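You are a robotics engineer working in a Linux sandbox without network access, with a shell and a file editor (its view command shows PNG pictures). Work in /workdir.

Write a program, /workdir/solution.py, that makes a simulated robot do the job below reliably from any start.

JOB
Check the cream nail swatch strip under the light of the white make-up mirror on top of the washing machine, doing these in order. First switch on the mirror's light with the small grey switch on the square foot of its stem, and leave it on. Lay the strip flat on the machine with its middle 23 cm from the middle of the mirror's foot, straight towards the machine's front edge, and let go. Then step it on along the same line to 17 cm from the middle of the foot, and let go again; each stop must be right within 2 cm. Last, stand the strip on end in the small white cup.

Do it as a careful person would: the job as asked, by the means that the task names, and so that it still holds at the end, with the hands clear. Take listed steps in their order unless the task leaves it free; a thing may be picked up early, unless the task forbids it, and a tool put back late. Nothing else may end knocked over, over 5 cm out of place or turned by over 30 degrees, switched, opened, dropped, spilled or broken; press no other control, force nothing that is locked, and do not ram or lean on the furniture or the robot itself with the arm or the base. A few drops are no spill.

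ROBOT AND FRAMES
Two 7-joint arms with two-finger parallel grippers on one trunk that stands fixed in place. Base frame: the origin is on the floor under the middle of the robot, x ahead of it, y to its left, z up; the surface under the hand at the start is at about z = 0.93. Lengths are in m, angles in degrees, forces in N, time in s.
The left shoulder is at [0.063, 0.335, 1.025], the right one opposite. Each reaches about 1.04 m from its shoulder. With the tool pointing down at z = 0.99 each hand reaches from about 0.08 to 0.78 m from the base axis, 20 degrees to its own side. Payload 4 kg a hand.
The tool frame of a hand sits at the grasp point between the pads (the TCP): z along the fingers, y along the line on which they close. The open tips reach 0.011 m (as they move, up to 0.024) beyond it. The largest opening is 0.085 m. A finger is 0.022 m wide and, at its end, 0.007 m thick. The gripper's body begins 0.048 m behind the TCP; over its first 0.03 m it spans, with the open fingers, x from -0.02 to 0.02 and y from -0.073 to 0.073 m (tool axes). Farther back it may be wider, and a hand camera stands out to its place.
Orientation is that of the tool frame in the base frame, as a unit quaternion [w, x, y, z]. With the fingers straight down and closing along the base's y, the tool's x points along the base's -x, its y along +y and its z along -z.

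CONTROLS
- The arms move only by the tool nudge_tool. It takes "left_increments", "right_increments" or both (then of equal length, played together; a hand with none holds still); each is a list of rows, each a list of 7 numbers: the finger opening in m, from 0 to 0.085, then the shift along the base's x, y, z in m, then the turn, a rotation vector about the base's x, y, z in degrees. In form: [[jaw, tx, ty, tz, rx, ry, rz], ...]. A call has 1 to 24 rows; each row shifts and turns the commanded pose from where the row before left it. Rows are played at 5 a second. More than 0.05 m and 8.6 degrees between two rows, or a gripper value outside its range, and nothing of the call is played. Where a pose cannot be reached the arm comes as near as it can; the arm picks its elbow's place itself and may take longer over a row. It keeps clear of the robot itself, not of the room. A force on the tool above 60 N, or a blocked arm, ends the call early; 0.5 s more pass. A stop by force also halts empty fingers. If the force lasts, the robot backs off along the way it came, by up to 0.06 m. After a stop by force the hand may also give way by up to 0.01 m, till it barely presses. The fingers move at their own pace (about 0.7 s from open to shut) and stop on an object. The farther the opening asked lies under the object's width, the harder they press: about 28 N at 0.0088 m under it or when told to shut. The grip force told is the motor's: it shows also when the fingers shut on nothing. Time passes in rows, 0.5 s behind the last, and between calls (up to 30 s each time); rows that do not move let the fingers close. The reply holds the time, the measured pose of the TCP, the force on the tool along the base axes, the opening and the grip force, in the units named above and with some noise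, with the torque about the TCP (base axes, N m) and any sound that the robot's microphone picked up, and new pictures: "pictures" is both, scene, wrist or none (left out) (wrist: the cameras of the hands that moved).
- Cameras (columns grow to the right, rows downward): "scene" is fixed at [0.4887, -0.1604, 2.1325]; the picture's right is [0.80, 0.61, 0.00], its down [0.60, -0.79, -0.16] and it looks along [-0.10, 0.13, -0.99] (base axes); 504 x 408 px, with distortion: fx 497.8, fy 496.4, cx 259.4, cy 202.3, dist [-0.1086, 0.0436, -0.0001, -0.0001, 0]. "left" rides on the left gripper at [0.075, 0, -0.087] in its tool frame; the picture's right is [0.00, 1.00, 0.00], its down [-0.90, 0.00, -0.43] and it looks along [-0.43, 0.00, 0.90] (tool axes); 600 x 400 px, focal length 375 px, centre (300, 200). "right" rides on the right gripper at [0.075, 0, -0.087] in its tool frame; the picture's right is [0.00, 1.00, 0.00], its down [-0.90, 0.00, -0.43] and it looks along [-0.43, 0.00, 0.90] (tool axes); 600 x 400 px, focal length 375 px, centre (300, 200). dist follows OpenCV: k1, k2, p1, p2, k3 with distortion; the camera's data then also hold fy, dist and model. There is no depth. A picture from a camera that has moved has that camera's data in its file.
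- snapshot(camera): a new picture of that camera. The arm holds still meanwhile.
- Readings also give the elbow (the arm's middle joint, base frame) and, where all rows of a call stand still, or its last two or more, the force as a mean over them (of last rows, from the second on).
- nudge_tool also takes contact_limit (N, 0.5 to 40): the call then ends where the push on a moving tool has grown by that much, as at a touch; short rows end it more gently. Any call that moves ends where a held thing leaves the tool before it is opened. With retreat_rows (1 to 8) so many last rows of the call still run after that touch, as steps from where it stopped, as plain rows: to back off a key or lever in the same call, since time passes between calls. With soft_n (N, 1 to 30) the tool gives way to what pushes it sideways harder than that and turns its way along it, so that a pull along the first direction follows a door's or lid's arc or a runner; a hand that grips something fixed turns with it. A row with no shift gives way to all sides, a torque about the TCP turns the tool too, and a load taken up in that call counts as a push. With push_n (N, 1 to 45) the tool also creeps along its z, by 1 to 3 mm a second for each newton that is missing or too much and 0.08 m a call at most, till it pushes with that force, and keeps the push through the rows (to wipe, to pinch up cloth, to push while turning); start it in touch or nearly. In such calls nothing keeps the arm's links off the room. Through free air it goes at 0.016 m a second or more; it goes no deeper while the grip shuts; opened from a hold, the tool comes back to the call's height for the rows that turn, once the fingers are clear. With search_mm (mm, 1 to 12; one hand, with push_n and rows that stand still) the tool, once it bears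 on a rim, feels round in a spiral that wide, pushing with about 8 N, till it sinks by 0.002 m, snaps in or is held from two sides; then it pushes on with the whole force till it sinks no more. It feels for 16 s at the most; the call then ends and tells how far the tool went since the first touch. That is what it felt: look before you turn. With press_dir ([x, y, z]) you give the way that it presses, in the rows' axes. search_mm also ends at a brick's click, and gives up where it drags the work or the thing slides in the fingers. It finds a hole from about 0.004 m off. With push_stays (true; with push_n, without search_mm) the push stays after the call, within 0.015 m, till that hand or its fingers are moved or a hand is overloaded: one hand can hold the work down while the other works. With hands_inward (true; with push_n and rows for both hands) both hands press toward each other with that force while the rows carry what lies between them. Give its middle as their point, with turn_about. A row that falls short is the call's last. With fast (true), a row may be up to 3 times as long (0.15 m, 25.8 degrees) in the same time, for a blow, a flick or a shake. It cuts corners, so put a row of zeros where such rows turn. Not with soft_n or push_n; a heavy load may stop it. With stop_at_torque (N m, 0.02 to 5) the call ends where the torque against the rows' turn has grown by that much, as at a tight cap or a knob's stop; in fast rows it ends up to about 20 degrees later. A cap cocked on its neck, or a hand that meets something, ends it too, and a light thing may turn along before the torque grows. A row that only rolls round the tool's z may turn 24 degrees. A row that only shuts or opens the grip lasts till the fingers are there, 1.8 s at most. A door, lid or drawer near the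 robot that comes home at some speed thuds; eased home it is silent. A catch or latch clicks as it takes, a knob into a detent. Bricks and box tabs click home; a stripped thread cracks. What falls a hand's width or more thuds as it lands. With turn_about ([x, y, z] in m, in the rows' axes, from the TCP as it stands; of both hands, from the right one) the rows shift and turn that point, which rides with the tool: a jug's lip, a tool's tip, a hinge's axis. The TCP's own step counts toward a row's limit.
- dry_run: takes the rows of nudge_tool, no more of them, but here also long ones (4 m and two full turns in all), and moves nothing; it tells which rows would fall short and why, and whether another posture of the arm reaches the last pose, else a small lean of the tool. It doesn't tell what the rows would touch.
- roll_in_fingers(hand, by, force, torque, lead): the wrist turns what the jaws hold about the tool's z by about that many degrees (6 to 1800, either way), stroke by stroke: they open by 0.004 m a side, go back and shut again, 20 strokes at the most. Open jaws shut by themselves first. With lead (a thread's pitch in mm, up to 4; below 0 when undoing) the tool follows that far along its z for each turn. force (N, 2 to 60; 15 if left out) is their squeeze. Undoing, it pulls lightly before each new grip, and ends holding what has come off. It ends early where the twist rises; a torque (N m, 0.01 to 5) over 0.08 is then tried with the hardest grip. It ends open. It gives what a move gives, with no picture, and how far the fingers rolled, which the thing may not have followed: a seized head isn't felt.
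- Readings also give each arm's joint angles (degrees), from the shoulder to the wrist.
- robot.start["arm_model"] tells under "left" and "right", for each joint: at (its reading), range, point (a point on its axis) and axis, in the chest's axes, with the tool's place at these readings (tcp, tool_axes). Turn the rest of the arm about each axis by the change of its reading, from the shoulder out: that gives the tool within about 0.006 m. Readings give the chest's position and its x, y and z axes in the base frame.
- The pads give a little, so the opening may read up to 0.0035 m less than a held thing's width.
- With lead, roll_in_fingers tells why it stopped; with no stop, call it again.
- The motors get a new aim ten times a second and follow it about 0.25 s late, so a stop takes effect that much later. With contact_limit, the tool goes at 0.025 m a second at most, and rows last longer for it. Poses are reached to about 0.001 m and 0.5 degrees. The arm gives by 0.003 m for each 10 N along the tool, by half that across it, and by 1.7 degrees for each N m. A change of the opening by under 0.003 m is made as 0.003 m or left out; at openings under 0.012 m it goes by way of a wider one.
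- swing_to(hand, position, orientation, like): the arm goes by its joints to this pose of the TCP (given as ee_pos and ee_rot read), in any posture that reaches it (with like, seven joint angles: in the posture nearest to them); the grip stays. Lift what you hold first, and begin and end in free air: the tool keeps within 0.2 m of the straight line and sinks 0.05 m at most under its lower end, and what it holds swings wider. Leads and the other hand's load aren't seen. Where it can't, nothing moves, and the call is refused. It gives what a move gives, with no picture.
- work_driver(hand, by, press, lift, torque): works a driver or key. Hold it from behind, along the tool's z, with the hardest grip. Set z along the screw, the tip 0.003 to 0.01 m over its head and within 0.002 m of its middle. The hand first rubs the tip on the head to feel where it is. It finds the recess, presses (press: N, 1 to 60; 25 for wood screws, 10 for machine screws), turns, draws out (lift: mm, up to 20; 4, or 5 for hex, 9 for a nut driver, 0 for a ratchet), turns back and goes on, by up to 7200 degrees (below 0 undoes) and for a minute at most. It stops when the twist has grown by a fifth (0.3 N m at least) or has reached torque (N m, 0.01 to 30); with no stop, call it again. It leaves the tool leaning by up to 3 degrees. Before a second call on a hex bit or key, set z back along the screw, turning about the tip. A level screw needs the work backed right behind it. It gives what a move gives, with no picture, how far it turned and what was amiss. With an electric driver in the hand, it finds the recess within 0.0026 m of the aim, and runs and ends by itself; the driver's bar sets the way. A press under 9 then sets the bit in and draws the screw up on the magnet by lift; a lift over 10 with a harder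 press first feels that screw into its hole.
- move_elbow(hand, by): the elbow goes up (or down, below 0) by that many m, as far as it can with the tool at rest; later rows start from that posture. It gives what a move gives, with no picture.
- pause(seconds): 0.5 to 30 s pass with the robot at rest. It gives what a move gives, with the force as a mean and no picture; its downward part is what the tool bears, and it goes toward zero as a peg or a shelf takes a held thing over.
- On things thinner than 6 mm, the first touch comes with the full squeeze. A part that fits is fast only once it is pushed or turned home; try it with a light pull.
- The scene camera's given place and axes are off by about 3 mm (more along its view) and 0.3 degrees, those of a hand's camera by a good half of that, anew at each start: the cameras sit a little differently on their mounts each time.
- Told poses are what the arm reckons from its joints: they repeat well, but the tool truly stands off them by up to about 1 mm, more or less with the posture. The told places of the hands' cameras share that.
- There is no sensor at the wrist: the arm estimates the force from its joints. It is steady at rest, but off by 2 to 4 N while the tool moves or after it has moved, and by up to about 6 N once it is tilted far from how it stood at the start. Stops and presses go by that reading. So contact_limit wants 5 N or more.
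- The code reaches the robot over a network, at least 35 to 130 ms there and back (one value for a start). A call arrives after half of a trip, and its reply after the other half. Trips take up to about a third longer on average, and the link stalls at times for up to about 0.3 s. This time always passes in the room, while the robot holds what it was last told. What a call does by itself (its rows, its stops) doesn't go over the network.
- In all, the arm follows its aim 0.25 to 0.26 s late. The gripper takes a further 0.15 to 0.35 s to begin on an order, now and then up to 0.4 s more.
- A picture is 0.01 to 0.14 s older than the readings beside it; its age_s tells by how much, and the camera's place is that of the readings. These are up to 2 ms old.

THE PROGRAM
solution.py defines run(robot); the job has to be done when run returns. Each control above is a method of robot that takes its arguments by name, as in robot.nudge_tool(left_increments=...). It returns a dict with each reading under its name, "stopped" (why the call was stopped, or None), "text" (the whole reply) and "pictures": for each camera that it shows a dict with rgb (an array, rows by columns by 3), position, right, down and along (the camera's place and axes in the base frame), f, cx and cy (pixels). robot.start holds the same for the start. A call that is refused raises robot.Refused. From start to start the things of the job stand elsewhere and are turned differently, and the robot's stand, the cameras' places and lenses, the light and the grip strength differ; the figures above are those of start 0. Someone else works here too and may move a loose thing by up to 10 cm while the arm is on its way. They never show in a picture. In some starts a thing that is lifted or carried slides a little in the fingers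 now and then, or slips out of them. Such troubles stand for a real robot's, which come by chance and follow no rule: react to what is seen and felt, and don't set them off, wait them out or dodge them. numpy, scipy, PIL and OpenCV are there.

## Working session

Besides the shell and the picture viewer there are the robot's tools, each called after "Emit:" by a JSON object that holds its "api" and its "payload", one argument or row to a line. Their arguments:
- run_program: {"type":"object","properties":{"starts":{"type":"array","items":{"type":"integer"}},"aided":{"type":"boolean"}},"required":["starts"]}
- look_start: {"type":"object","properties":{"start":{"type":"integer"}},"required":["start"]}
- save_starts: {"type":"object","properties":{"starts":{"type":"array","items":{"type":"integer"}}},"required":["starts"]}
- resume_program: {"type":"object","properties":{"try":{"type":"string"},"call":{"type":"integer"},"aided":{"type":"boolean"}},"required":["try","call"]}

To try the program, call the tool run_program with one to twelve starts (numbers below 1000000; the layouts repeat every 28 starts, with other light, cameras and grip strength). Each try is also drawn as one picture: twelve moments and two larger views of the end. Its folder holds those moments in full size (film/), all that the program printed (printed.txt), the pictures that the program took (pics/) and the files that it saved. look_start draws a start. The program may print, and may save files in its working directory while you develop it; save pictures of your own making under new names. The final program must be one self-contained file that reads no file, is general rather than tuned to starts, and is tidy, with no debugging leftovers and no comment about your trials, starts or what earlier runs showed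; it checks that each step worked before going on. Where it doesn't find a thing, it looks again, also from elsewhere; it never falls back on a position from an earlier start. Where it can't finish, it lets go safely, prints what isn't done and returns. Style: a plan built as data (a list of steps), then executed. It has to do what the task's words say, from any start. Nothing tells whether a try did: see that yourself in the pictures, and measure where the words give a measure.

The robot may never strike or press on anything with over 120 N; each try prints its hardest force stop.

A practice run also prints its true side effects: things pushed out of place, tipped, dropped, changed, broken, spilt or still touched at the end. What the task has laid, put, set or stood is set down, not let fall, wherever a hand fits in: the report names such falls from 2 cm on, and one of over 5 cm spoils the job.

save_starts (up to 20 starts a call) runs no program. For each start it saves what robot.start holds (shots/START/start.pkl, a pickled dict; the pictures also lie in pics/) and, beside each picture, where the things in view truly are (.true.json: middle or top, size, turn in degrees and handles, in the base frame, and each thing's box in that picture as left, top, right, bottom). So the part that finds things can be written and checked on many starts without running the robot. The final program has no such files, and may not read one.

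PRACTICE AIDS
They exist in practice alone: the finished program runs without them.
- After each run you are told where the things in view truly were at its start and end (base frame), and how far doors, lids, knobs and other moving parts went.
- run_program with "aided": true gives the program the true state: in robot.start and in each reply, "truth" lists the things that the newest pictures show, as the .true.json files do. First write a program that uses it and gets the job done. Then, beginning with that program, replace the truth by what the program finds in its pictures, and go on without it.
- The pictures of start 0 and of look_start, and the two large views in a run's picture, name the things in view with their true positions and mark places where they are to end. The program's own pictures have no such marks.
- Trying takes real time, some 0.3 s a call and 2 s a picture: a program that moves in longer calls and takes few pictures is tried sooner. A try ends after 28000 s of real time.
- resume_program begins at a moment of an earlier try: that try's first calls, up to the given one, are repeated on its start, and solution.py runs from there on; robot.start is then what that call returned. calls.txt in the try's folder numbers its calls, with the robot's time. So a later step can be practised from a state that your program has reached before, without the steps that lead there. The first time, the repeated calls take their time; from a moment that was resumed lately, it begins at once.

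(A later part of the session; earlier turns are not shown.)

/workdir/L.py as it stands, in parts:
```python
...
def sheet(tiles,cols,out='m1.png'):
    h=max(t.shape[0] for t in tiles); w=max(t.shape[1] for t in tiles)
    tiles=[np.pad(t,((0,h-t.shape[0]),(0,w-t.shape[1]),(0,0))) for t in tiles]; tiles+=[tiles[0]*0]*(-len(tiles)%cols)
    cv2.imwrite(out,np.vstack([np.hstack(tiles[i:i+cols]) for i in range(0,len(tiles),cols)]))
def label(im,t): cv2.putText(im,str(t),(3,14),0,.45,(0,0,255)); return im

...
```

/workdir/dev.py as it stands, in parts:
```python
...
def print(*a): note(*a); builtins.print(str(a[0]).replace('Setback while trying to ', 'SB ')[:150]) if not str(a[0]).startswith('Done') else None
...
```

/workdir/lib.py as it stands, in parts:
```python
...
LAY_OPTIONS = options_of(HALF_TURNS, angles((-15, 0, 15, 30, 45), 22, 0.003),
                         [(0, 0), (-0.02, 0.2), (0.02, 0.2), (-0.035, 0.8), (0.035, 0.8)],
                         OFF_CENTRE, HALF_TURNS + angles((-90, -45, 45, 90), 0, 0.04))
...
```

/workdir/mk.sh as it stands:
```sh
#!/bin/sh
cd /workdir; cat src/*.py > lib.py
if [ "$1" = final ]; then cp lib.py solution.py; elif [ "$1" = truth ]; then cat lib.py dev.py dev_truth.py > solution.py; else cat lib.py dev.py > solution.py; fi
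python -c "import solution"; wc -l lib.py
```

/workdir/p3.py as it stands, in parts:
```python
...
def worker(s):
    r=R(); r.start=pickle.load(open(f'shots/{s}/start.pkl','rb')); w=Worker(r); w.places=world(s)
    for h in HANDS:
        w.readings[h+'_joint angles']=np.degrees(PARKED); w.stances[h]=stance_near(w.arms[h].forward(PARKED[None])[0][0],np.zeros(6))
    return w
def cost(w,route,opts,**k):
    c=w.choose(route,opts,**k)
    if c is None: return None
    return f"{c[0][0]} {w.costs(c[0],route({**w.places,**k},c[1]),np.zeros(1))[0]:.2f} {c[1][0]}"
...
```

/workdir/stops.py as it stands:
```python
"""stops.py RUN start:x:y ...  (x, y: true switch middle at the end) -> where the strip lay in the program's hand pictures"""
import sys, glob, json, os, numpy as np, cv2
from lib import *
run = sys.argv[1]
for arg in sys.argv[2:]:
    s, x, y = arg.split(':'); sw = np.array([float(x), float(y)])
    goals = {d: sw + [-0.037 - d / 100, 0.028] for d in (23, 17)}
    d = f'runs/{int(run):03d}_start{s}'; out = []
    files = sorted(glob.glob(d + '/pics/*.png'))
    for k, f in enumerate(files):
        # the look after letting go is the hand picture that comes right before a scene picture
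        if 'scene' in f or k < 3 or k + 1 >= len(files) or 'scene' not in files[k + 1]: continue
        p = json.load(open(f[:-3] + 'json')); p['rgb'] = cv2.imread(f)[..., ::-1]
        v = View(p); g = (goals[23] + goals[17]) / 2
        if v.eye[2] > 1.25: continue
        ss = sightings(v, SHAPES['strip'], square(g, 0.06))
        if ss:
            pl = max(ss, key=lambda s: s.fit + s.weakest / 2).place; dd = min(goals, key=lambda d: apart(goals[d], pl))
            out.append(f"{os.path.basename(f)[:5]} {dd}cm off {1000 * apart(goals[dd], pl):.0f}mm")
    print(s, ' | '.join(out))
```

Emit:
{"api": "run_program", "payload": {
  "starts": [8413,8419,8420,8421,8422,8423,8426,8427]
}}

```text
start 8413: the program ran to its end; ended at 259 s after 25 calls; force stops 0; side effects: none; picture: runs/026_start8413/film.png
truly, at the start (base frame, m): mirror light switch middle [0.684, -0.096, 0.958], turned to -0.0 degrees (shut 0.0, open 24.0); nail swatch middle [0.633, -0.155, 0.937], turned 90.0 degrees; washer top top [0.675, -0.025, 0.93], turned -90.0 degrees; rinsing cup middle [0.436, 0.208, 0.968], turned 159.0 degrees; make-up mirror head middle [0.647, -0.037, 1.13], turned to 0.0 degrees (shut 0.0, open 60.0); washer power button middle [0.344, -0.205, 0.84], slid to -0.0 (shut 0.0, open 0.002); washer soap drawer middle [0.427, 0.191, 0.85], slid to 0.0 (shut 0.0, open 0.2); washer program dial middle [0.336, -0.02, 0.856], turned to -0.0 degrees (shut 0.0, open 315.0); washer start button middle [0.344, -0.31, 0.84], slid to -0.0 (shut 0.0, open 0.002); make-up mirror lid middle [0.617, -0.099, 0.956], turned to -0.0 degrees (shut 0.0, open 92.0); make-up mirror middle [0.647, -0.063, 1.03], turned 0.0 degrees
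truly, at the end (base frame, m): mirror light switch middle [0.684, -0.095, 0.958], turned to 24.0 degrees (shut 0.0, open 24.0); nail swatch middle [0.633, -0.155, 0.937], turned 90.0 degrees; washer top top [0.675, -0.025, 0.93], turned -90.0 degrees; rinsing cup middle [0.436, 0.208, 0.968], turned 159.0 degrees; lint screen middle [0.5, -0.54, 0.954], turned 0.0 degrees; dryer water tank middle [0.418, -0.482, 0.848], slid to 0.0 (shut 0.0, open 0.2); washer power button middle [0.344, -0.205, 0.84], slid to -0.0 (shut 0.0, open 0.002); washer soap drawer middle [0.427, 0.191, 0.85], slid to 0.0 (shut 0.0, open 0.2); dryer program dial middle [0.336, -0.695, 0.856], turned to -0.0 degrees (shut 0.0, open 315.0)
truly, parts that move: mirror light switch turns from 0 (shut) to 24 (open) degrees: -0 at the start, -0 to 24 on the way, 24 at the end; make-up mirror head turns from 0 (shut) to 60 (open) degrees: 0 at the start, 0 to 0 on the way, 0 at the end; washer power button slides from 0 (shut) to 2 (open) mm: -0 at the start, -0 to -0 on the way, -0 at the end; washer soap drawer slides from 0 (shut) to 200 (open) mm: 0 at the start, 0 to 0 on the way, 0 at the end; washer program dial turns from 0 (shut) to 315 (open) degrees: -0 at the start, -0 to -0 on the way, -0 at the end; washer start button slides from 0 (shut) to 2 (open) mm: -0 at the start, -0 to -0 on the way, -0 at the end; make-up mirror lid turns from 0 (shut) to 92 (open) degrees: -0 at the start, -0 to -0 on the way, -0 at the end; dryer water tank slides from 0 (shut) to 200 (open) mm: 0 at the start, 0 to 0 on the way, 0 at the end
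Done: switch on the mirror's light
Setback while trying to lay the strip 23 cm from the mirror's foot: there is no way to the strip
Setback while trying to lay the strip 23 cm from the mirror's foot: there is no way to the strip
Setback while trying to lay the strip 23 cm from the mirror's foot: there is no way to the strip
Setback while trying to lay the strip 23 cm from the mirror's foot: there is no way to the strip
Setback while trying to lay the strip 23 cm from the mirror's foot: there is no way to the strip
Setback while trying to lay the strip 23 cm from the mirror's foot: there is no way to the strip
Setback while trying to lay the strip 23 cm from the mirror's foot: there is no way to the strip
Setback while trying to lay the strip 23 cm from the mirror's foot: there is no way to the strip
Setback while trying to lay the strip 23 cm from the mirror's foot: there is no way to the strip
Setback while trying to lay the strip 23 cm from the mirror's foot: there is no way to the strip
Not done: lay the strip 23 cm from the mirror's foot; step the strip on to 17 cm from the mirror's foot; stand the strip on end in the cup

start 8419: the program ran to its end; ended at 169 s after 74 calls; force stops 0; side effects: none; picture: runs/026_start8419/film.png
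truly, at the start (base frame, m): mirror light switch middle [0.818, -0.123, 0.958], turned to -0.0 degrees (shut 0.0, open 24.0); nail swatch middle [0.44, -0.041, 0.937], turned 90.0 degrees; washer top top [0.625, -0.075, 0.93], turned -90.0 degrees; rinsing cup middle [0.498, 0.135, 0.968], turned 165.0 degrees; washer soap drawer middle [0.377, 0.141, 0.85], slid to 0.0 (shut 0.0, open 0.2); washer power button middle [0.294, -0.255, 0.84], slid to -0.0 (shut 0.0, open 0.002); washer program dial middle [0.286, -0.07, 0.856], turned to -0.0 degrees (shut 0.0, open 315.0); gel polish pot middle [0.57, -0.265, 0.939], turned 0.0 degrees; washer start button middle [0.294, -0.36, 0.84], slid to -0.0 (shut 0.0, open 0.002)
truly, at the end (base frame, m): mirror light switch middle [0.818, -0.121, 0.958], turned to 24.0 degrees (shut 0.0, open 24.0); nail swatch middle [0.496, 0.138, 0.989], turned -172.0 degrees; washer top top [0.625, -0.075, 0.93], turned -90.0 degrees; rinsing cup middle [0.499, 0.134, 0.968], turned 165.0 degrees; lint screen middle [0.45, -0.59, 0.954], turned 0.0 degrees; dryer water tank middle [0.368, -0.532, 0.848], slid to 0.0 (shut 0.0, open 0.2); water heater dial middle [0.435, 0.698, 0.96], turned to 90.0 degrees (shut 0.0, open 180.0); gel polish pot middle [0.57, -0.265, 0.939], turned 0.0 degrees; washer soap drawer middle [0.377, 0.141, 0.85], slid to 0.0 (shut 0.0, open 0.2); dryer program dial middle [0.286, -0.745, 0.856], turned to -0.0 degrees (shut 0.0, open 315.0)
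truly, parts that move: mirror light switch turns from 0 (shut) to 24 (open) degrees: -0 at the start, -0 to 24 on the way, 24 at the end; washer soap drawer slides from 0 (shut) to 200 (open) mm: 0 at the start, 0 to 0 on the way, 0 at the end; washer power button slides from 0 (shut) to 2 (open) mm: -0 at the start, -0 to -0 on the way, -0 at the end; washer program dial turns from 0 (shut) to 315 (open) degrees: -0 at the start, -0 to -0 on the way, -0 at the end; washer start button slides from 0 (shut) to 2 (open) mm: -0 at the start, -0 to -0 on the way, -0 at the end; water heater dial turns from 0 (shut) to 180 (open) degrees: 90 at the start, 90 to 90 on the way, 90 at the end; dryer water tank slides from 0 (shut) to 200 (open) mm: 0 at the start, 0 to 0 on the way, 0 at the end; make-up mirror head turns from 0 (shut) to 60 (open) degrees: 0 at the start, 0 to 0 on the way, 0 at the end
Done: switch on the mirror's light
Done: lay the strip 23 cm from the mirror's foot
Done: step the strip on to 17 cm from the mirror's foot
Done: stand the strip on end in the cup

start 8420: the program ran to its end; ended at 161 s after 73 calls; force stops 0; side effects: none; picture: runs/026_start8420/film.png
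truly, at the start (base frame, m): mirror light switch middle [0.665, -0.197, 0.958], turned to -0.0 degrees (shut 0.0, open 24.0); nail swatch middle [0.558, -0.021, 0.937], turned 90.0 degrees; washer top top [0.675, -0.025, 0.93], turned -90.0 degrees; rinsing cup middle [0.486, 0.107, 0.968], turned 48.0 degrees; make-up mirror head middle [0.628, -0.138, 1.13], turned to 0.0 degrees (shut 0.0, open 60.0); make-up mirror lid middle [0.598, -0.2, 0.956], turned to -0.0 degrees (shut 0.0, open 92.0); washer start button middle [0.344, -0.31, 0.84], slid to -0.0 (shut 0.0, open 0.002); washer power button middle [0.344, -0.205, 0.84], slid to -0.0 (shut 0.0, open 0.002); washer program dial middle [0.336, -0.02, 0.856], turned to -0.0 degrees (shut 0.0, open 315.0); washer soap drawer middle [0.427, 0.191, 0.85], slid to 0.0 (shut 0.0, open 0.2); make-up mirror middle [0.628, -0.164, 1.03], turned 0.0 degrees; gel polish pot middle [0.667, -0.31, 0.939], turned 0.0 degrees; lint screen middle [0.5, -0.54, 0.954], turned 0.0 degrees; dryer water tank middle [0.418, -0.482, 0.848], slid to 0.0 (shut 0.0, open 0.2)
truly, at the end (base frame, m): mirror light switch middle [0.665, -0.195, 0.958], turned to 24.0 degrees (shut 0.0, open 24.0); nail swatch middle [0.485, 0.104, 0.989], turned 170.0 degrees; washer top top [0.675, -0.025, 0.93], turned -90.0 degrees; rinsing cup middle [0.486, 0.107, 0.968], turned 48.0 degrees; lint screen middle [0.5, -0.54, 0.954], turned 0.0 degrees; dryer water tank middle [0.418, -0.482, 0.848], slid to 0.0 (shut 0.0, open 0.2); lint ball middle [0.47, -0.7, 0.935], turned 150.0 degrees; washer soap drawer middle [0.427, 0.191, 0.85], slid to 0.0 (shut 0.0, open 0.2); make-up mirror lid middle [0.598, -0.2, 0.956], turned to -0.0 degrees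 (shut 0.0, open 92.0); lint ball middle [0.44, -0.74, 0.935], turned 0.0 degrees; dryer program dial middle [0.336, -0.695, 0.856], turned to -0.0 degrees (shut 0.0, open 315.0); make-up mirror head middle [0.628, -0.138, 1.13], turned to 0.0 degrees (shut 0.0, open 60.0); water heater dial middle [0.485, 0.748, 0.96], turned to 90.0 degrees (shut 0.0, open 180.0); gel polish pot middle [0.667, -0.31, 0.939], turned 0.0 degrees; make-up mirror middle [0.628, -0.164, 1.03], turned 0.0 degrees; lint ball middle [0.57, -0.73, 0.935], turned 100.0 degrees
truly, parts that move: mirror light switch turns from 0 (shut) to 24 (open) degrees: -0 at the start, -0 to 24 on the way, 24 at the end; make-up mirror head turns from 0 (shut) to 60 (open) degrees: 0 at the start, 0 to 0 on the way, 0 at the end; make-up mirror lid turns from 0 (shut) to 92 (open) degrees: -0 at the start, -0 to -0 on the way, -0 at the end; washer start button slides from 0 (shut) to 2 (open) mm: -0 at the start, -0 to -0 on the way, -0 at the end; washer power button slides from 0 (shut) to 2 (open) mm: -0 at the start, -0 to -0 on the way, -0 at the end; washer program dial turns from 0 (shut) to 315 (open) degrees: -0 at the start, -0 to -0 on the way, -0 at the end; washer soap drawer slides from 0 (shut) to 200 (open) mm: 0 at the start, 0 to 0 on the way, 0 at the end; dryer water tank slides from 0 (shut) to 200 (open) mm: 0 at the start, 0 to 0 on the way, 0 at the end
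Done: switch on the mirror's light
Done: lay the strip 23 cm from the mirror's foot
Done: step the strip on to 17 cm from the mirror's foot
Done: stand the strip on end in the cup

start 8421: the program ran to its end; ended at 313 s after 124 calls; force stops 0; side effects: none; picture: runs/026_start8421/film.png
truly, at the start (base frame, m): mirror light switch middle [0.695, 0.08, 0.958], turned to -0.0 degrees (shut 0.0, open 24.0); nail swatch middle [0.464, 0.032, 0.937], turned 90.0 degrees; washer top top [0.625, 0.025, 0.93], turned -90.0 degrees; rinsing cup middle [0.331, 0.151, 0.968], turned 91.0 degrees; make-up mirror head middle [0.658, 0.139, 1.13], turned to 0.0 degrees (shut 0.0, open 60.0); washer soap drawer middle [0.377, 0.241, 0.85], slid to 0.0 (shut 0.0, open 0.2); gel polish pot middle [0.519, -0.26, 0.939], turned 0.0 degrees; washer program dial middle [0.286, 0.03, 0.856], turned to -0.0 degrees (shut 0.0, open 315.0); washer power button middle [0.294, -0.155, 0.84], slid to -0.0 (shut 0.0, open 0.002); make-up mirror lid middle [0.628, 0.077, 0.956], turned to -0.0 degrees (shut 0.0, open 92.0); washer start button middle [0.294, -0.26, 0.84], slid to -0.0 (shut 0.0, open 0.002); make-up mirror middle [0.658, 0.113, 1.03], turned 0.0 degrees
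truly, at the end (base frame, m): mirror light switch middle [0.695, 0.082, 0.958], turned to 24.0 degrees (shut 0.0, open 24.0); nail swatch middle [0.33, 0.155, 0.989], turned 10.0 degrees; washer top top [0.625, 0.025, 0.93], turned -90.0 degrees; rinsing cup middle [0.331, 0.152, 0.968], turned 91.0 degrees; lint screen middle [0.45, -0.49, 0.954], turned 0.0 degrees; dryer water tank middle [0.368, -0.432, 0.848], slid to 0.0 (shut 0.0, open 0.2); gel polish pot middle [0.519, -0.26, 0.939], turned 0.0 degrees; lint ball middle [0.42, -0.65, 0.935], turned 150.0 degrees; washer soap drawer middle [0.377, 0.241, 0.85], slid to 0.0 (shut 0.0, open 0.2); dryer program dial middle [0.286, -0.645, 0.856], turned to -0.0 degrees (shut 0.0, open 315.0); lint ball middle [0.52, -0.68, 0.935], turned 100.0 degrees; make-up mirror head middle [0.658, 0.139, 1.13], turned to 0.0 degrees (shut 0.0, open 60.0); water heater dial middle [0.435, 0.798, 0.96], turned to 90.0 degrees (shut 0.0, open 180.0)
truly, parts that move: mirror light switch turns from 0 (shut) to 24 (open) degrees: -0 at the start, -0 to 24 on the way, 24 at the end; make-up mirror head turns from 0 (shut) to 60 (open) degrees: 0 at the start, 0 to 0 on the way, 0 at the end; washer soap drawer slides from 0 (shut) to 200 (open) mm: 0 at the start, 0 to 0 on the way, 0 at the end; washer program dial turns from 0 (shut) to 315 (open) degrees: -0 at the start, -0 to -0 on the way, -0 at the end; washer power button slides from 0 (shut) to 2 (open) mm: -0 at the start, -0 to -0 on the way, -0 at the end; make-up mirror lid turns from 0 (shut) to 92 (open) degrees: -0 at the start, -0 to -0 on the way, -0 at the end; washer start button slides from 0 (shut) to 2 (open) mm: -0 at the start, -0 to -0 on the way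, -0 at the end; water heater dial turns from 0 (shut) to 180 (open) degrees: 90 at the start, 90 to 90 on the way, 90 at the end
Done: switch on the mirror's light
Setback while trying to lay the strip 23 cm from the mirror's foot: the strip slipped out of the fingers
Done: lay the strip 23 cm from the mirror's foot
Done: step the strip on to 17 cm from the mirror's foot
Setback while trying to stand the strip on end in the cup: stopped in row 4 (right hand): the held thing left the tool; the commanded pose is now the measured one
Done: stand the strip on end in the cup

start 8422: the program ran to its end; ended at 170 s after 74 calls; force stops 0; side effects: none; picture: runs/026_start8422/film.png
truly, at the start (base frame, m): mirror light switch middle [0.663, 0.075, 0.958], turned to -0.0 degrees (shut 0.0, open 24.0); nail swatch middle [0.361, -0.307, 0.937], turned 90.0 degrees; washer top top [0.625, -0.025, 0.93], turned -90.0 degrees; rinsing cup middle [0.608, 0.228, 0.968], turned -113.0 degrees; make-up mirror head middle [0.626, 0.134, 1.13], turned to 0.0 degrees (shut 0.0, open 60.0); washer soap drawer middle [0.377, 0.191, 0.85], slid to 0.0 (shut 0.0, open 0.2); washer program dial middle [0.286, -0.02, 0.856], turned to -0.0 degrees (shut 0.0, open 315.0); gel polish pot middle [0.57, -0.233, 0.939], turned 0.0 degrees; make-up mirror lid middle [0.596, 0.072, 0.956], turned to -0.0 degrees (shut 0.0, open 92.0); make-up mirror middle [0.626, 0.108, 1.03], turned 0.0 degrees; washer power button middle [0.294, -0.205, 0.84], slid to -0.0 (shut 0.0, open 0.002); washer start button middle [0.294, -0.31, 0.84], slid to -0.0 (shut 0.0, open 0.002)
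truly, at the end (base frame, m): mirror light switch middle [0.663, 0.077, 0.958], turned to 24.0 degrees (shut 0.0, open 24.0); nail swatch middle [0.613, 0.222, 0.989], turned -150.0 degrees; washer top top [0.625, -0.025, 0.93], turned -90.0 degrees; rinsing cup middle [0.608, 0.228, 0.968], turned -113.0 degrees; lint screen middle [0.45, -0.54, 0.954], turned 0.0 degrees; dryer water tank middle [0.368, -0.482, 0.848], slid to 0.0 (shut 0.0, open 0.2); gel polish pot middle [0.57, -0.233, 0.939], turned 0.0 degrees; washer soap drawer middle [0.377, 0.191, 0.85], slid to 0.0 (shut 0.0, open 0.2); water heater dial middle [0.435, 0.748, 0.96], turned to 90.0 degrees (shut 0.0, open 180.0); dryer program dial middle [0.286, -0.695, 0.856], turned to -0.0 degrees (shut 0.0, open 315.0); make-up mirror head middle [0.626, 0.134, 1.13], turned to 0.0 degrees (shut 0.0, open 60.0); lint ball middle [0.45, -0.78, 0.935], turned 50.0 degrees
truly, parts that move: mirror light switch turns from 0 (shut) to 24 (open) degrees: -0 at the start, -0 to 24 on the way, 24 at the end; make-up mirror head turns from 0 (shut) to 60 (open) degrees: 0 at the start, 0 to 0 on the way, 0 at the end; washer soap drawer slides from 0 (shut) to 200 (open) mm: 0 at the start, 0 to 0 on the way, 0 at the end; washer program dial turns from 0 (shut) to 315 (open) degrees: -0 at the start, -0 to -0 on the way, -0 at the end; make-up mirror lid turns from 0 (shut) to 92 (open) degrees: -0 at the start, -0 to -0 on the way, -0 at the end; washer power button slides from 0 (shut) to 2 (open) mm: -0 at the start, -0 to -0 on the way, -0 at the end; washer start button slides from 0 (shut) to 2 (open) mm: -0 at the start, -0 to -0 on the way, -0 at the end; water heater dial turns from 0 (shut) to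 180 (open) degrees: 90 at the start, 90 to 90 on the way, 90 at the end
Done: switch on the mirror's light
Done: lay the strip 23 cm from the mirror's foot
Done: step the strip on to 17 cm from the mirror's foot
Done: stand the strip on end in the cup

start 8423: the program ran to its end; ended at 185 s after 85 calls; force stops 0; side effects: none; picture: runs/026_start8423/film.png
truly, at the start (base frame, m): mirror light switch middle [0.877, -0.17, 0.958], turned to -0.0 degrees (shut 0.0, open 24.0); nail swatch middle [0.55, -0.135, 0.937], turned 90.0 degrees; washer top top [0.725, -0.025, 0.93], turned -90.0 degrees; rinsing cup middle [0.456, 0.1, 0.968], turned 75.0 degrees; washer power button middle [0.394, -0.205, 0.84], slid to -0.0 (shut 0.0, open 0.002); washer program dial middle [0.386, -0.02, 0.856], turned to -0.0 degrees (shut 0.0, open 315.0); washer soap drawer middle [0.477, 0.191, 0.85], slid to 0.0 (shut 0.0, open 0.2); washer start button middle [0.394, -0.31, 0.84], slid to -0.0 (shut 0.0, open 0.002)
truly, at the end (base frame, m): mirror light switch middle [0.877, -0.169, 0.958], turned to 24.0 degrees (shut 0.0, open 24.0); nail swatch middle [0.454, 0.098, 0.989], turned -170.0 degrees; washer top top [0.725, -0.025, 0.93], turned -90.0 degrees; rinsing cup middle [0.456, 0.1, 0.968], turned 75.0 degrees; lint screen middle [0.55, -0.54, 0.954], turned 0.0 degrees; washer start button middle [0.394, -0.31, 0.84], slid to -0.0 (shut 0.0, open 0.002); dryer water tank middle [0.468, -0.482, 0.848], slid to 0.0 (shut 0.0, open 0.2); washer power button middle [0.394, -0.205, 0.84], slid to -0.0 (shut 0.0, open 0.002); washer soap drawer middle [0.477, 0.191, 0.85], slid to 0.0 (shut 0.0, open 0.2); dryer program dial middle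 [0.386, -0.695, 0.856], turned to -0.0 degrees (shut 0.0, open 315.0); water heater dial middle [0.535, 0.748, 0.96], turned to 90.0 degrees (shut 0.0, open 180.0)
truly, parts that move: mirror light switch turns from 0 (shut) to 24 (open) degrees: -0 at the start, -0 to 24 on the way, 24 at the end; washer power button slides from 0 (shut) to 2 (open) mm: -0 at the start, -0 to -0 on the way, -0 at the end; washer program dial turns from 0 (shut) to 315 (open) degrees: -0 at the start, -0 to -0 on the way, -0 at the end; washer soap drawer slides from 0 (shut) to 200 (open) mm: 0 at the start, 0 to 0 on the way, 0 at the end; washer start button slides from 0 (shut) to 2 (open) mm: -0 at the start, -0 to -0 on the way, -0 at the end; water heater dial turns from 0 (shut) to 180 (open) degrees: 90 at the start, 90 to 90 on the way, 90 at the end; dryer water tank slides from 0 (shut) to 200 (open) mm: 0 at the start, 0 to 0 on the way, 0 at the end; make-up mirror head turns from 0 (shut) to 60 (open) degrees: 0 at the start, 0 to 0 on the way, 0 at the end
Done: switch on the mirror's light
Done: lay the strip 23 cm from the mirror's foot
Done: step the strip on to 17 cm from the mirror's foot
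Done: stand the strip on end in the cup

start 8426: the program ran to its end; ended at 168 s after 73 calls; force stops 0; side effects: none; picture: runs/026_start8426/film.png
truly, at the start (base frame, m): mirror light switch middle [0.872, 0.004, 0.958], turned to -0.0 degrees (shut 0.0, open 24.0); nail swatch middle [0.646, -0.096, 0.937], turned 90.0 degrees; washer top top [0.725, 0.025, 0.93], turned -90.0 degrees; rinsing cup middle [0.544, 0.308, 0.968], turned 143.0 degrees; washer power button middle [0.394, -0.155, 0.84], slid to -0.0 (shut 0.0, open 0.002); washer program dial middle [0.386, 0.03, 0.856], turned to -0.0 degrees (shut 0.0, open 315.0); washer soap drawer middle [0.477, 0.241, 0.85], slid to 0.0 (shut 0.0, open 0.2); washer start button middle [0.394, -0.26, 0.84], slid to -0.0 (shut 0.0, open 0.002)
truly, at the end (base frame, m): mirror light switch middle [0.872, 0.006, 0.958], turned to 24.0 degrees (shut 0.0, open 24.0); nail swatch middle [0.546, 0.308, 0.989], turned -30.0 degrees; washer top top [0.725, 0.025, 0.93], turned -90.0 degrees; rinsing cup middle [0.544, 0.308, 0.968], turned 143.0 degrees; lint screen middle [0.55, -0.49, 0.954], turned 0.0 degrees; dryer water tank middle [0.468, -0.432, 0.848], slid to 0.0 (shut 0.0, open 0.2); washer start button middle [0.394, -0.26, 0.84], slid to -0.0 (shut 0.0, open 0.002); dryer program dial middle [0.386, -0.645, 0.856], turned to -0.0 degrees (shut 0.0, open 315.0); washer soap drawer middle [0.477, 0.241, 0.85], slid to 0.0 (shut 0.0, open 0.2); washer power button middle [0.394, -0.155, 0.84], slid to -0.0 (shut 0.0, open 0.002)
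truly, parts that move: mirror light switch turns from 0 (shut) to 24 (open) degrees: -0 at the start, -0 to 24 on the way, 24 at the end; washer power button slides from 0 (shut) to 2 (open) mm: -0 at the start, -0 to -0 on the way, -0 at the end; washer program dial turns from 0 (shut) to 315 (open) degrees: -0 at the start, -0 to -0 on the way, -0 at the end; washer soap drawer slides from 0 (shut) to 200 (open) mm: 0 at the start, 0 to 0 on the way, 0 at the end; washer start button slides from 0 (shut) to 2 (open) mm: -0 at the start, -0 to -0 on the way, -0 at the end; dryer water tank slides from 0 (shut) to 200 (open) mm: 0 at the start, 0 to 0 on the way, 0 at the end; make-up mirror head turns from 0 (shut) to 60 (open) degrees: 0 at the start, 0 to 0 on the way, 0 at the end; make-up mirror lid turns from 0 (shut) to 92 (open) degrees: -0 at the start, -0 to -0 on the way, -0 at the end
Done: switch on the mirror's light
Done: lay the strip 23 cm from the mirror's foot
Done: step the strip on to 17 cm from the mirror's foot
Done: stand the strip on end in the cup

start 8427: the program ran to its end; ended at 167 s after 73 calls; force stops 0; side effects: none; picture: runs/026_start8427/film.png
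truly, at the start (base frame, m): mirror light switch middle [0.901, -0.055, 0.958], turned to -0.0 degrees (shut 0.0, open 24.0); nail swatch middle [0.523, -0.091, 0.937], turned 90.0 degrees; washer top top [0.625, -0.025, 0.93], turned -90.0 degrees; rinsing cup middle [0.481, 0.124, 0.968], turned -60.0 degrees; washer soap drawer middle [0.377, 0.191, 0.85], slid to 0.0 (shut 0.0, open 0.2); washer power button middle [0.294, -0.205, 0.84], slid to -0.0 (shut 0.0, open 0.002); washer program dial middle [0.286, -0.02, 0.856], turned to -0.0 degrees (shut 0.0, open 315.0); washer start button middle [0.294, -0.31, 0.84], slid to -0.0 (shut 0.0, open 0.002); gel polish pot middle [0.64, -0.31, 0.939], turned 0.0 degrees
truly, at the end (base frame, m): mirror light switch middle [0.902, -0.053, 0.958], turned to 24.0 degrees (shut 0.0, open 24.0); nail swatch middle [0.483, 0.125, 0.989], turned -150.0 degrees; washer top top [0.625, -0.025, 0.93], turned -90.0 degrees; rinsing cup middle [0.481, 0.124, 0.968], turned -60.0 degrees; lint screen middle [0.45, -0.54, 0.954], turned 0.0 degrees; dryer water tank middle [0.368, -0.482, 0.848], slid to 0.0 (shut 0.0, open 0.2); washer soap drawer middle [0.377, 0.191, 0.85], slid to 0.0 (shut 0.0, open 0.2); gel polish pot middle [0.64, -0.31, 0.939], turned 0.0 degrees; lint ball middle [0.39, -0.74, 0.935], turned 0.0 degrees; water heater dial middle [0.435, 0.748, 0.96], turned to 90.0 degrees (shut 0.0, open 180.0); dryer program dial middle [0.286, -0.695, 0.856], turned to -0.0 degrees (shut 0.0, open 315.0)
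truly, parts that move: mirror light switch turns from 0 (shut) to 24 (open) degrees: -0 at the start, -0 to 24 on the way, 24 at the end; washer soap drawer slides from 0 (shut) to 200 (open) mm: 0 at the start, 0 to 0 on the way, 0 at the end; washer power button slides from 0 (shut) to 2 (open) mm: -0 at the start, -0 to -0 on the way, -0 at the end; washer program dial turns from 0 (shut) to 315 (open) degrees: -0 at the start, -0 to -0 on the way, -0 at the end; washer start button slides from 0 (shut) to 2 (open) mm: -0 at the start, -0 to -0 on the way, -0 at the end; water heater dial turns from 0 (shut) to 180 (open) degrees: 90 at the start, 90 to 90 on the way, 90 at the end; dryer water tank slides from 0 (shut) to 200 (open) mm: 0 at the start, 0 to 0 on the way, 0 at the end; make-up mirror lid turns from 0 (shut) to 92 (open) degrees: -0 at the start, -0 to -0 on the way, -0 at the end
Done: switch on the mirror's light
Done: lay the strip 23 cm from the mirror's foot
Done: step the strip on to 17 cm from the mirror's foot
Done: stand the strip on end in the cup
```

```bash
cd /workdir && export OMP_NUM_THREADS=1; python stops.py 26 8419:.818:-.121 8420:.665:-.195 8421:.695:.082 8422:.663:.077 8423:.877:-.169 8426:.872:.006 8427:.902:-.053; ls runs/026_start8413/pics | grep png | tr '\n' ' '; ls -d runs/*start13 runs/*start1413 runs/*start2813 runs/*start125 runs/*start69 2>/dev/null; python - <<'E'
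import cv2,glob
from L import sheet,label
fs=sorted(glob.glob('runs/026_start8413/pics/*.png'))
r=[f for f in fs if 'right' in f or 'left' in f][2:]
t=[label(cv2.imread(f),f[-13:]) for f in r[:3]]+[cv2.imread([f for f in fs if 'scene' in f][2])]
sheet(t,2)
E
./mk.sh
```

```text
8419 042_l 23cm off 4mm | 063_l 17cm off 5mm | 071_l 17cm off 5mm
8420 043_l 23cm off 4mm | 064_l 17cm off 4mm | 073_l 17cm off 4mm
8421 062_l 23cm off 3mm | 086_r 17cm off 4mm
8422 040_r 23cm off 5mm | 064_l 17cm off 4mm | 072_l 17cm off 5mm
8423 056_l 23cm off 3mm | 077_l 17cm off 3mm | 085_l 17cm off 3mm
8426 039_r 23cm off 4mm | 063_l 17cm off 2mm | 071_l 17cm off 2mm
8427 041_l 23cm off 2mm | 062_l 17cm off 2mm | 071_l 17cm off 2mm
000_left.png 000_right.png 000_scene.png 005_scene.png 008_right.png 012_right.png 018_right.png 019_scene.png 023_scene.png 024_scene.png 025_scene.png 026_scene.png 027_scene.png 028_scene.png 029_scene.png 030_scene.png 031_scene.png runs/007_start13
runs/008_start13
runs/013_start125
runs/020_start1413
1193 lib.py
```

View /workdir/m1.png

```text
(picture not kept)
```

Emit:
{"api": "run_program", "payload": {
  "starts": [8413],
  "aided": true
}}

```text
start 8413: the program ran to its end; ended at 243 s after 26 calls; force stops 0; side effects: none; picture: runs/027_start8413/film.png
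truly, at the start (base frame, m): mirror light switch middle [0.684, -0.096, 0.958], turned to -0.0 degrees (shut 0.0, open 24.0); nail swatch middle [0.633, -0.155, 0.937], turned 90.0 degrees; washer top top [0.675, -0.025, 0.93], turned -90.0 degrees; rinsing cup middle [0.436, 0.208, 0.968], turned 159.0 degrees; make-up mirror head middle [0.647, -0.037, 1.13], turned to 0.0 degrees (shut 0.0, open 60.0); washer power button middle [0.344, -0.205, 0.84], slid to -0.0 (shut 0.0, open 0.002); washer soap drawer middle [0.427, 0.191, 0.85], slid to 0.0 (shut 0.0, open 0.2); washer program dial middle [0.336, -0.02, 0.856], turned to -0.0 degrees (shut 0.0, open 315.0); washer start button middle [0.344, -0.31, 0.84], slid to -0.0 (shut 0.0, open 0.002); make-up mirror lid middle [0.617, -0.099, 0.956], turned to -0.0 degrees (shut 0.0, open 92.0); make-up mirror middle [0.647, -0.063, 1.03], turned 0.0 degrees
truly, at the end (base frame, m): mirror light switch middle [0.684, -0.095, 0.958], turned to 24.0 degrees (shut 0.0, open 24.0); nail swatch middle [0.633, -0.155, 0.937], turned 90.0 degrees; washer top top [0.675, -0.025, 0.93], turned -90.0 degrees; rinsing cup middle [0.436, 0.208, 0.968], turned 159.0 degrees; lint screen middle [0.5, -0.54, 0.954], turned 0.0 degrees; dryer water tank middle [0.418, -0.482, 0.848], slid to 0.0 (shut 0.0, open 0.2); washer power button middle [0.344, -0.205, 0.84], slid to -0.0 (shut 0.0, open 0.002); washer soap drawer middle [0.427, 0.191, 0.85], slid to 0.0 (shut 0.0, open 0.2); dryer program dial middle [0.336, -0.695, 0.856], turned to -0.0 degrees (shut 0.0, open 315.0)
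truly, parts that move: mirror light switch turns from 0 (shut) to 24 (open) degrees: -0 at the start, -0 to 24 on the way, 24 at the end; make-up mirror head turns from 0 (shut) to 60 (open) degrees: 0 at the start, 0 to 0 on the way, 0 at the end; washer power button slides from 0 (shut) to 2 (open) mm: -0 at the start, -0 to -0 on the way, -0 at the end; washer soap drawer slides from 0 (shut) to 200 (open) mm: 0 at the start, 0 to 0 on the way, 0 at the end; washer program dial turns from 0 (shut) to 315 (open) degrees: -0 at the start, -0 to -0 on the way, -0 at the end; washer start button slides from 0 (shut) to 2 (open) mm: -0 at the start, -0 to -0 on the way, -0 at the end; make-up mirror lid turns from 0 (shut) to 92 (open) degrees: -0 at the start, -0 to -0 on the way, -0 at the end; dryer water tank slides from 0 (shut) to 200 (open) mm: 0 at the start, 0 to 0 on the way, 0 at the end
SB lay the strip 23 cm from the mirror's foot: there is no way to the strip
SB lay the strip 23 cm from the mirror's foot: there is no way to the strip
SB lay the strip 23 cm from the mirror's foot: there is no way to the strip
SB lay the strip 23 cm from the mirror's foot: there is no way to the strip
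SB lay the strip 23 cm from the mirror's foot: there is no way to the strip
SB lay the strip 23 cm from the mirror's foot: there is no way to the strip
SB lay the strip 23 cm from the mirror's foot: there is no way to the strip
SB lay the strip 23 cm from the mirror's foot: there is no way to the strip
SB lay the strip 23 cm from the mirror's foot: there is no way to the strip
SB lay the strip 23 cm from the mirror's foot: there is no way to the strip
Not done: lay the strip 23 cm from the mirror's foot; step the strip on to 17 cm from the mirror's foot; stand the strip on end in the cup
```

```bash
cd /workdir && cp final_v3.py solution.py && grep -E "look|inspect|choose" runs/027_start8413/dev.txt | head -14 | cut -c1-260; echo; grep -E "look|inspect|choose" runs/008_start13/dev.txt | head -10 | cut -c1-260; cat p5.py | head -40
```

```text
  -> look 2.0s ('machine [ 0.341 -0.017] -0.2 | mirror [ 0.64  -0.055] -0.2 e[-6.6  6.8] | pot [ 0.775 -0.304] 0.0 | cup [0.429 0.216] 0.0 e[-7.3  7.8] | strip [ 0.626 -0.149] 0.2 e[-6.9  6. ]', set())
  -> choose 2.4s ('right', array([[1.0472, 0.8727]]))
  -> inspect 0.3s mirror [ 0.647 -0.064] 0.0 e[ 0.4 -1.9] glow -0.40
  -> inspect 0.3s mirror [ 0.647 -0.065] -0.2 e[ 0.3 -1.6] glow 0.14
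  -> look 0.3s ('machine [ 0.341 -0.017] -0.2 | mirror [ 0.647 -0.065] -0.2 e[ 0.3 -1.6] | pot [ 0.775 -0.304] 0.0 e[-7.6  5.8] | cup [0.429 0.216] 0.0 e[-7.3  7.8] | strip [ 0.626 -0.149] 0.2 e[-6.9  6. ]', set())
  -> choose 15.8s None
  -> look 0.7s ('machine [ 0.341 -0.017] -0.2 | mirror [ 0.647 -0.065] -0.2 e[ 0.3 -1.6] | pot [ 0.775 -0.304] 0.0 | cup [0.429 0.216] 0.0 e[-7.3  7.8] | strip [ 0.626 -0.149] 0.2 e[-6.9  6. ]', set())
  -> choose 19.0s None
  -> look 0.9s ('machine [ 0.341 -0.017] -0.2 | mirror [ 0.647 -0.065] -0.2 e[ 0.3 -1.6] | pot [ 0.775 -0.304] 0.0 | cup [0.429 0.216] 0.0 e[-7.3  7.8] | strip [ 0.626 -0.149] 0.2 e[-6.9  6. ]', set())
  -> choose 19.9s None
  -> look 0.8s ('machine [ 0.341 -0.017] -0.2 | mirror [ 0.647 -0.065] -0.2 e[ 0.3 -1.6] | pot [ 0.775 -0.304] 0.0 | cup [0.429 0.216] 0.0 e[-7.3  7.8] | strip [ 0.626 -0.149] 0.2 e[-6.9  6. ]', set())
  -> choose 21.2s None
  -> look 0.8s ('machine [ 0.341 -0.017] -0.2 | mirror [ 0.647 -0.065] -0.2 e[ 0.3 -1.6] | pot [ 0.775 -0.304] 0.0 | cup [0.429 0.216] 0.0 e[-7.3  7.8] | strip [ 0.626 -0.149] 0.2 e[-6.9  6. ]', set())
  -> choose 21.6s None

  -> look 2.1s ('machine [ 0.347 -0.022] -0.5 | mirror [ 0.643 -0.062] -1.0 e[-3.7 -0.2] | pot [ 0.776 -0.309] 0.0 | cup [0.435 0.208] 0.0 e[-1.2  0.3] | strip [ 0.63  -0.155] 0.0 e[-3.5 -0.3]', set())
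  -> choose 2.7s ('right', array([[1.0472, 0.8727]]))
  -> inspect 0.3s mirror [ 0.648 -0.058] 0.2 e[1.4 3.9] lit False
  -> inspect 0.3s mirror [ 0.648 -0.059] 0.4 e[1.3 3.5] lit True
  -> look 0.3s ('machine [ 0.347 -0.022] -0.5 | mirror [ 0.648 -0.059] 0.4 e[1.3 3.5] | pot [ 0.776 -0.309] 0.0 e[-7.5  1. ] | cup [0.435 0.208] 0.0 e[-1.2  0.3] | strip [ 0.63  -0.155] 0.0 e[-3.5 -0.3]', set())
  -> choose 8.1s ('right', array([[0.    , 0.2618, 0.02  , 0.004 , 3.1416]]))
  -> inspect 0.2s strip [ 0.632 -0.153] 0.0 e[-0.7  2.5]
  -> inspect 0.2s strip [ 0.418 -0.055] -180.0 e[-0.8  2.6]
  -> look 0.1s ('machine [ 0.347 -0.022] -0.5 | mirror [ 0.648 -0.059] 0.4 e[1.3 3.5] | pot [ 0.776 -0.309] 0.0 | cup [0.435 0.208] 0.0 e[-1.2  0.3] | strip [ 0.418 -0.055] -180.0 e[-0.8  2.6]', set())
  -> look 0.1s ('machine [ 0.347 -0.022] -0.5 | mirror [ 0.648 -0.059] 0.4 e[1.3 3.5] | pot [ 0.776 -0.309] 0.0 | cup [0.435 0.208] 0.0 e[-1.2  0.3] | strip [ 0.418 -0.055] -180.0 e[-0.8  2.6]', set())
from p3 import *
def job(a):
    s, pl = a; w = worker(s); w.places['strip'] = pl; t = time.time(); C = roomy_places(w.places)
    for i, place in enumerate(C):
        c = cost(w, cup_route, CUP_OPTIONS, strip=place)
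        l = c and cost(w, lay_route, LAY_OPTIONS, stop=place)
        if l: return f'{s} {pl} -> #{i}/{len(C)} {place} cup {c[:7]} lay {l[:7]} {time.time() - t:.0f}s'
    return f'{s} {pl} NONE of {len(C)} {time.time() - t:.0f}s'
if __name__ == '__main__':
    print([len(roomy_places(world(s))) for s in range(28)])
    A = [(s, pl) for s, pl, k in pickle.load(open('p4.pkl', 'rb')) if k == "pick"]
    A += [(21, world(21)['mirror'] - [.17, .004, 0]), (21, np.array([.352, .049, np.radians(-12)])), (1, np.array([.442, .107, np.radians(-19)])), (3, np.array([.476, .154, np.radians(32)]))]
    with Pool(2) as p:
        for l in p.imap(job, A): print(l, flush=True)
```

```bash
cd /workdir && cat p3.py | head -50; cat > p6.py <<'E'
from p3 import *
def job(dy):
    w=worker(13); w.places['strip']=w.places['strip']+[0,dy,0]; t=time.time()
    return f'{dy} {w.places["strip"].round(3)} {w.places["mirror"].round(3)} {cost(w,lay_route,LAY_OPTIONS,stop=w.places["mirror"]-[.23,.004,0])} {time.time()-t:.0f}s'
with Pool(2) as p:
    for l in p.imap(job,[-.002,0,.001,.002,.003,.004,.006]): print(l,flush=True)
E
export OMP_NUM_THREADS=1; python p6.py
```

```text
import sys,pickle,time,json
from lib import *
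from multiprocessing import Pool
np.set_printoptions(precision=2,suppress=True,linewidth=200)
def world(s):
    T={}
    for c in ['scene','left','right']:
        for t in json.load(open(f'shots/{s}/pics/000_{c}.true.json'))['things']: T[t['name']]=t
    P=dict(machine=np.r_[np.array(T['washer top']['top'][:2])-[.323,0],0],mirror=np.r_[np.array(T['mirror light switch']['pivot'][:2])-[.037,-.033],0])
    for k,n in (('strip','nail swatch'),('cup','rinsing cup'),('pot','gel polish pot')):
        if n in T: P[k]=np.r_[T[n]['centre'][:2],0]
    return P
class R: pass
def worker(s):
    r=R(); r.start=pickle.load(open(f'shots/{s}/start.pkl','rb')); w=Worker(r); w.places=world(s)
    for h in HANDS:
        w.readings[h+'_joint angles']=np.degrees(PARKED); w.stances[h]=stance_near(w.arms[h].forward(PARKED[None])[0][0],np.zeros(6))
    return w
def cost(w,route,opts,**k):
    c=w.choose(route,opts,**k)
    if c is None: return None
    return f"{c[0][0]} {w.costs(c[0],route({**w.places,**k},c[1]),np.zeros(1))[0]:.2f} {c[1][0]}"
def job(s):
    w=worker(s); m=w.places['mirror']; t=time.time(); line=f'{s:2d}'
    for n,route,o,k in(('press',press_route,PRESS_OPTIONS,{}),('lay',lay_route,LAY_OPTIONS,dict(stop=m-[.23,0,0])),('step',lay_route,LAY_OPTIONS,dict(strip=m-[.23,0,0],stop=m-[.17,0,0])),('cup',cup_route,CUP_OPTIONS,dict(strip=m-[.17,0,0]))):
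        line+=f' | {n} {cost(w,route,o,**k)}'
    return line+f' {time.time()-t:.0f}s'
if __name__=='__main__':
    with Pool(2) as p:
        for l in p.imap(job,[int(x) for x in sys.argv[1:]] or range(28)): print(' '.join(l.split()),flush=True)
-0.002 [ 0.63 -0.16  0.  ] [ 0.65 -0.06  0.  ] r 0.57 [0.   0.52 0.02 0.   0.  ] 7s
0 [ 0.63 -0.15  0.  ] [ 0.65 -0.06  0.  ] r 1.10 [0.   0.52 0.02 0.   0.  ] 8s
0.001 [ 0.63 -0.15  0.  ] [ 0.65 -0.06  0.  ] r 1.49 [0.   0.52 0.02 0.   0.  ] 8s
0.002 [ 0.63 -0.15  0.  ] [ 0.65 -0.06  0.  ] None 16s
0.003 [ 0.63 -0.15  0.  ] [ 0.65 -0.06  0.  ] None 17s
0.004 [ 0.63 -0.15  0.  ] [ 0.65 -0.06  0.  ] None 16s
0.006 [ 0.63 -0.15  0.  ] [ 0.65 -0.06  0.  ] None 15s
```

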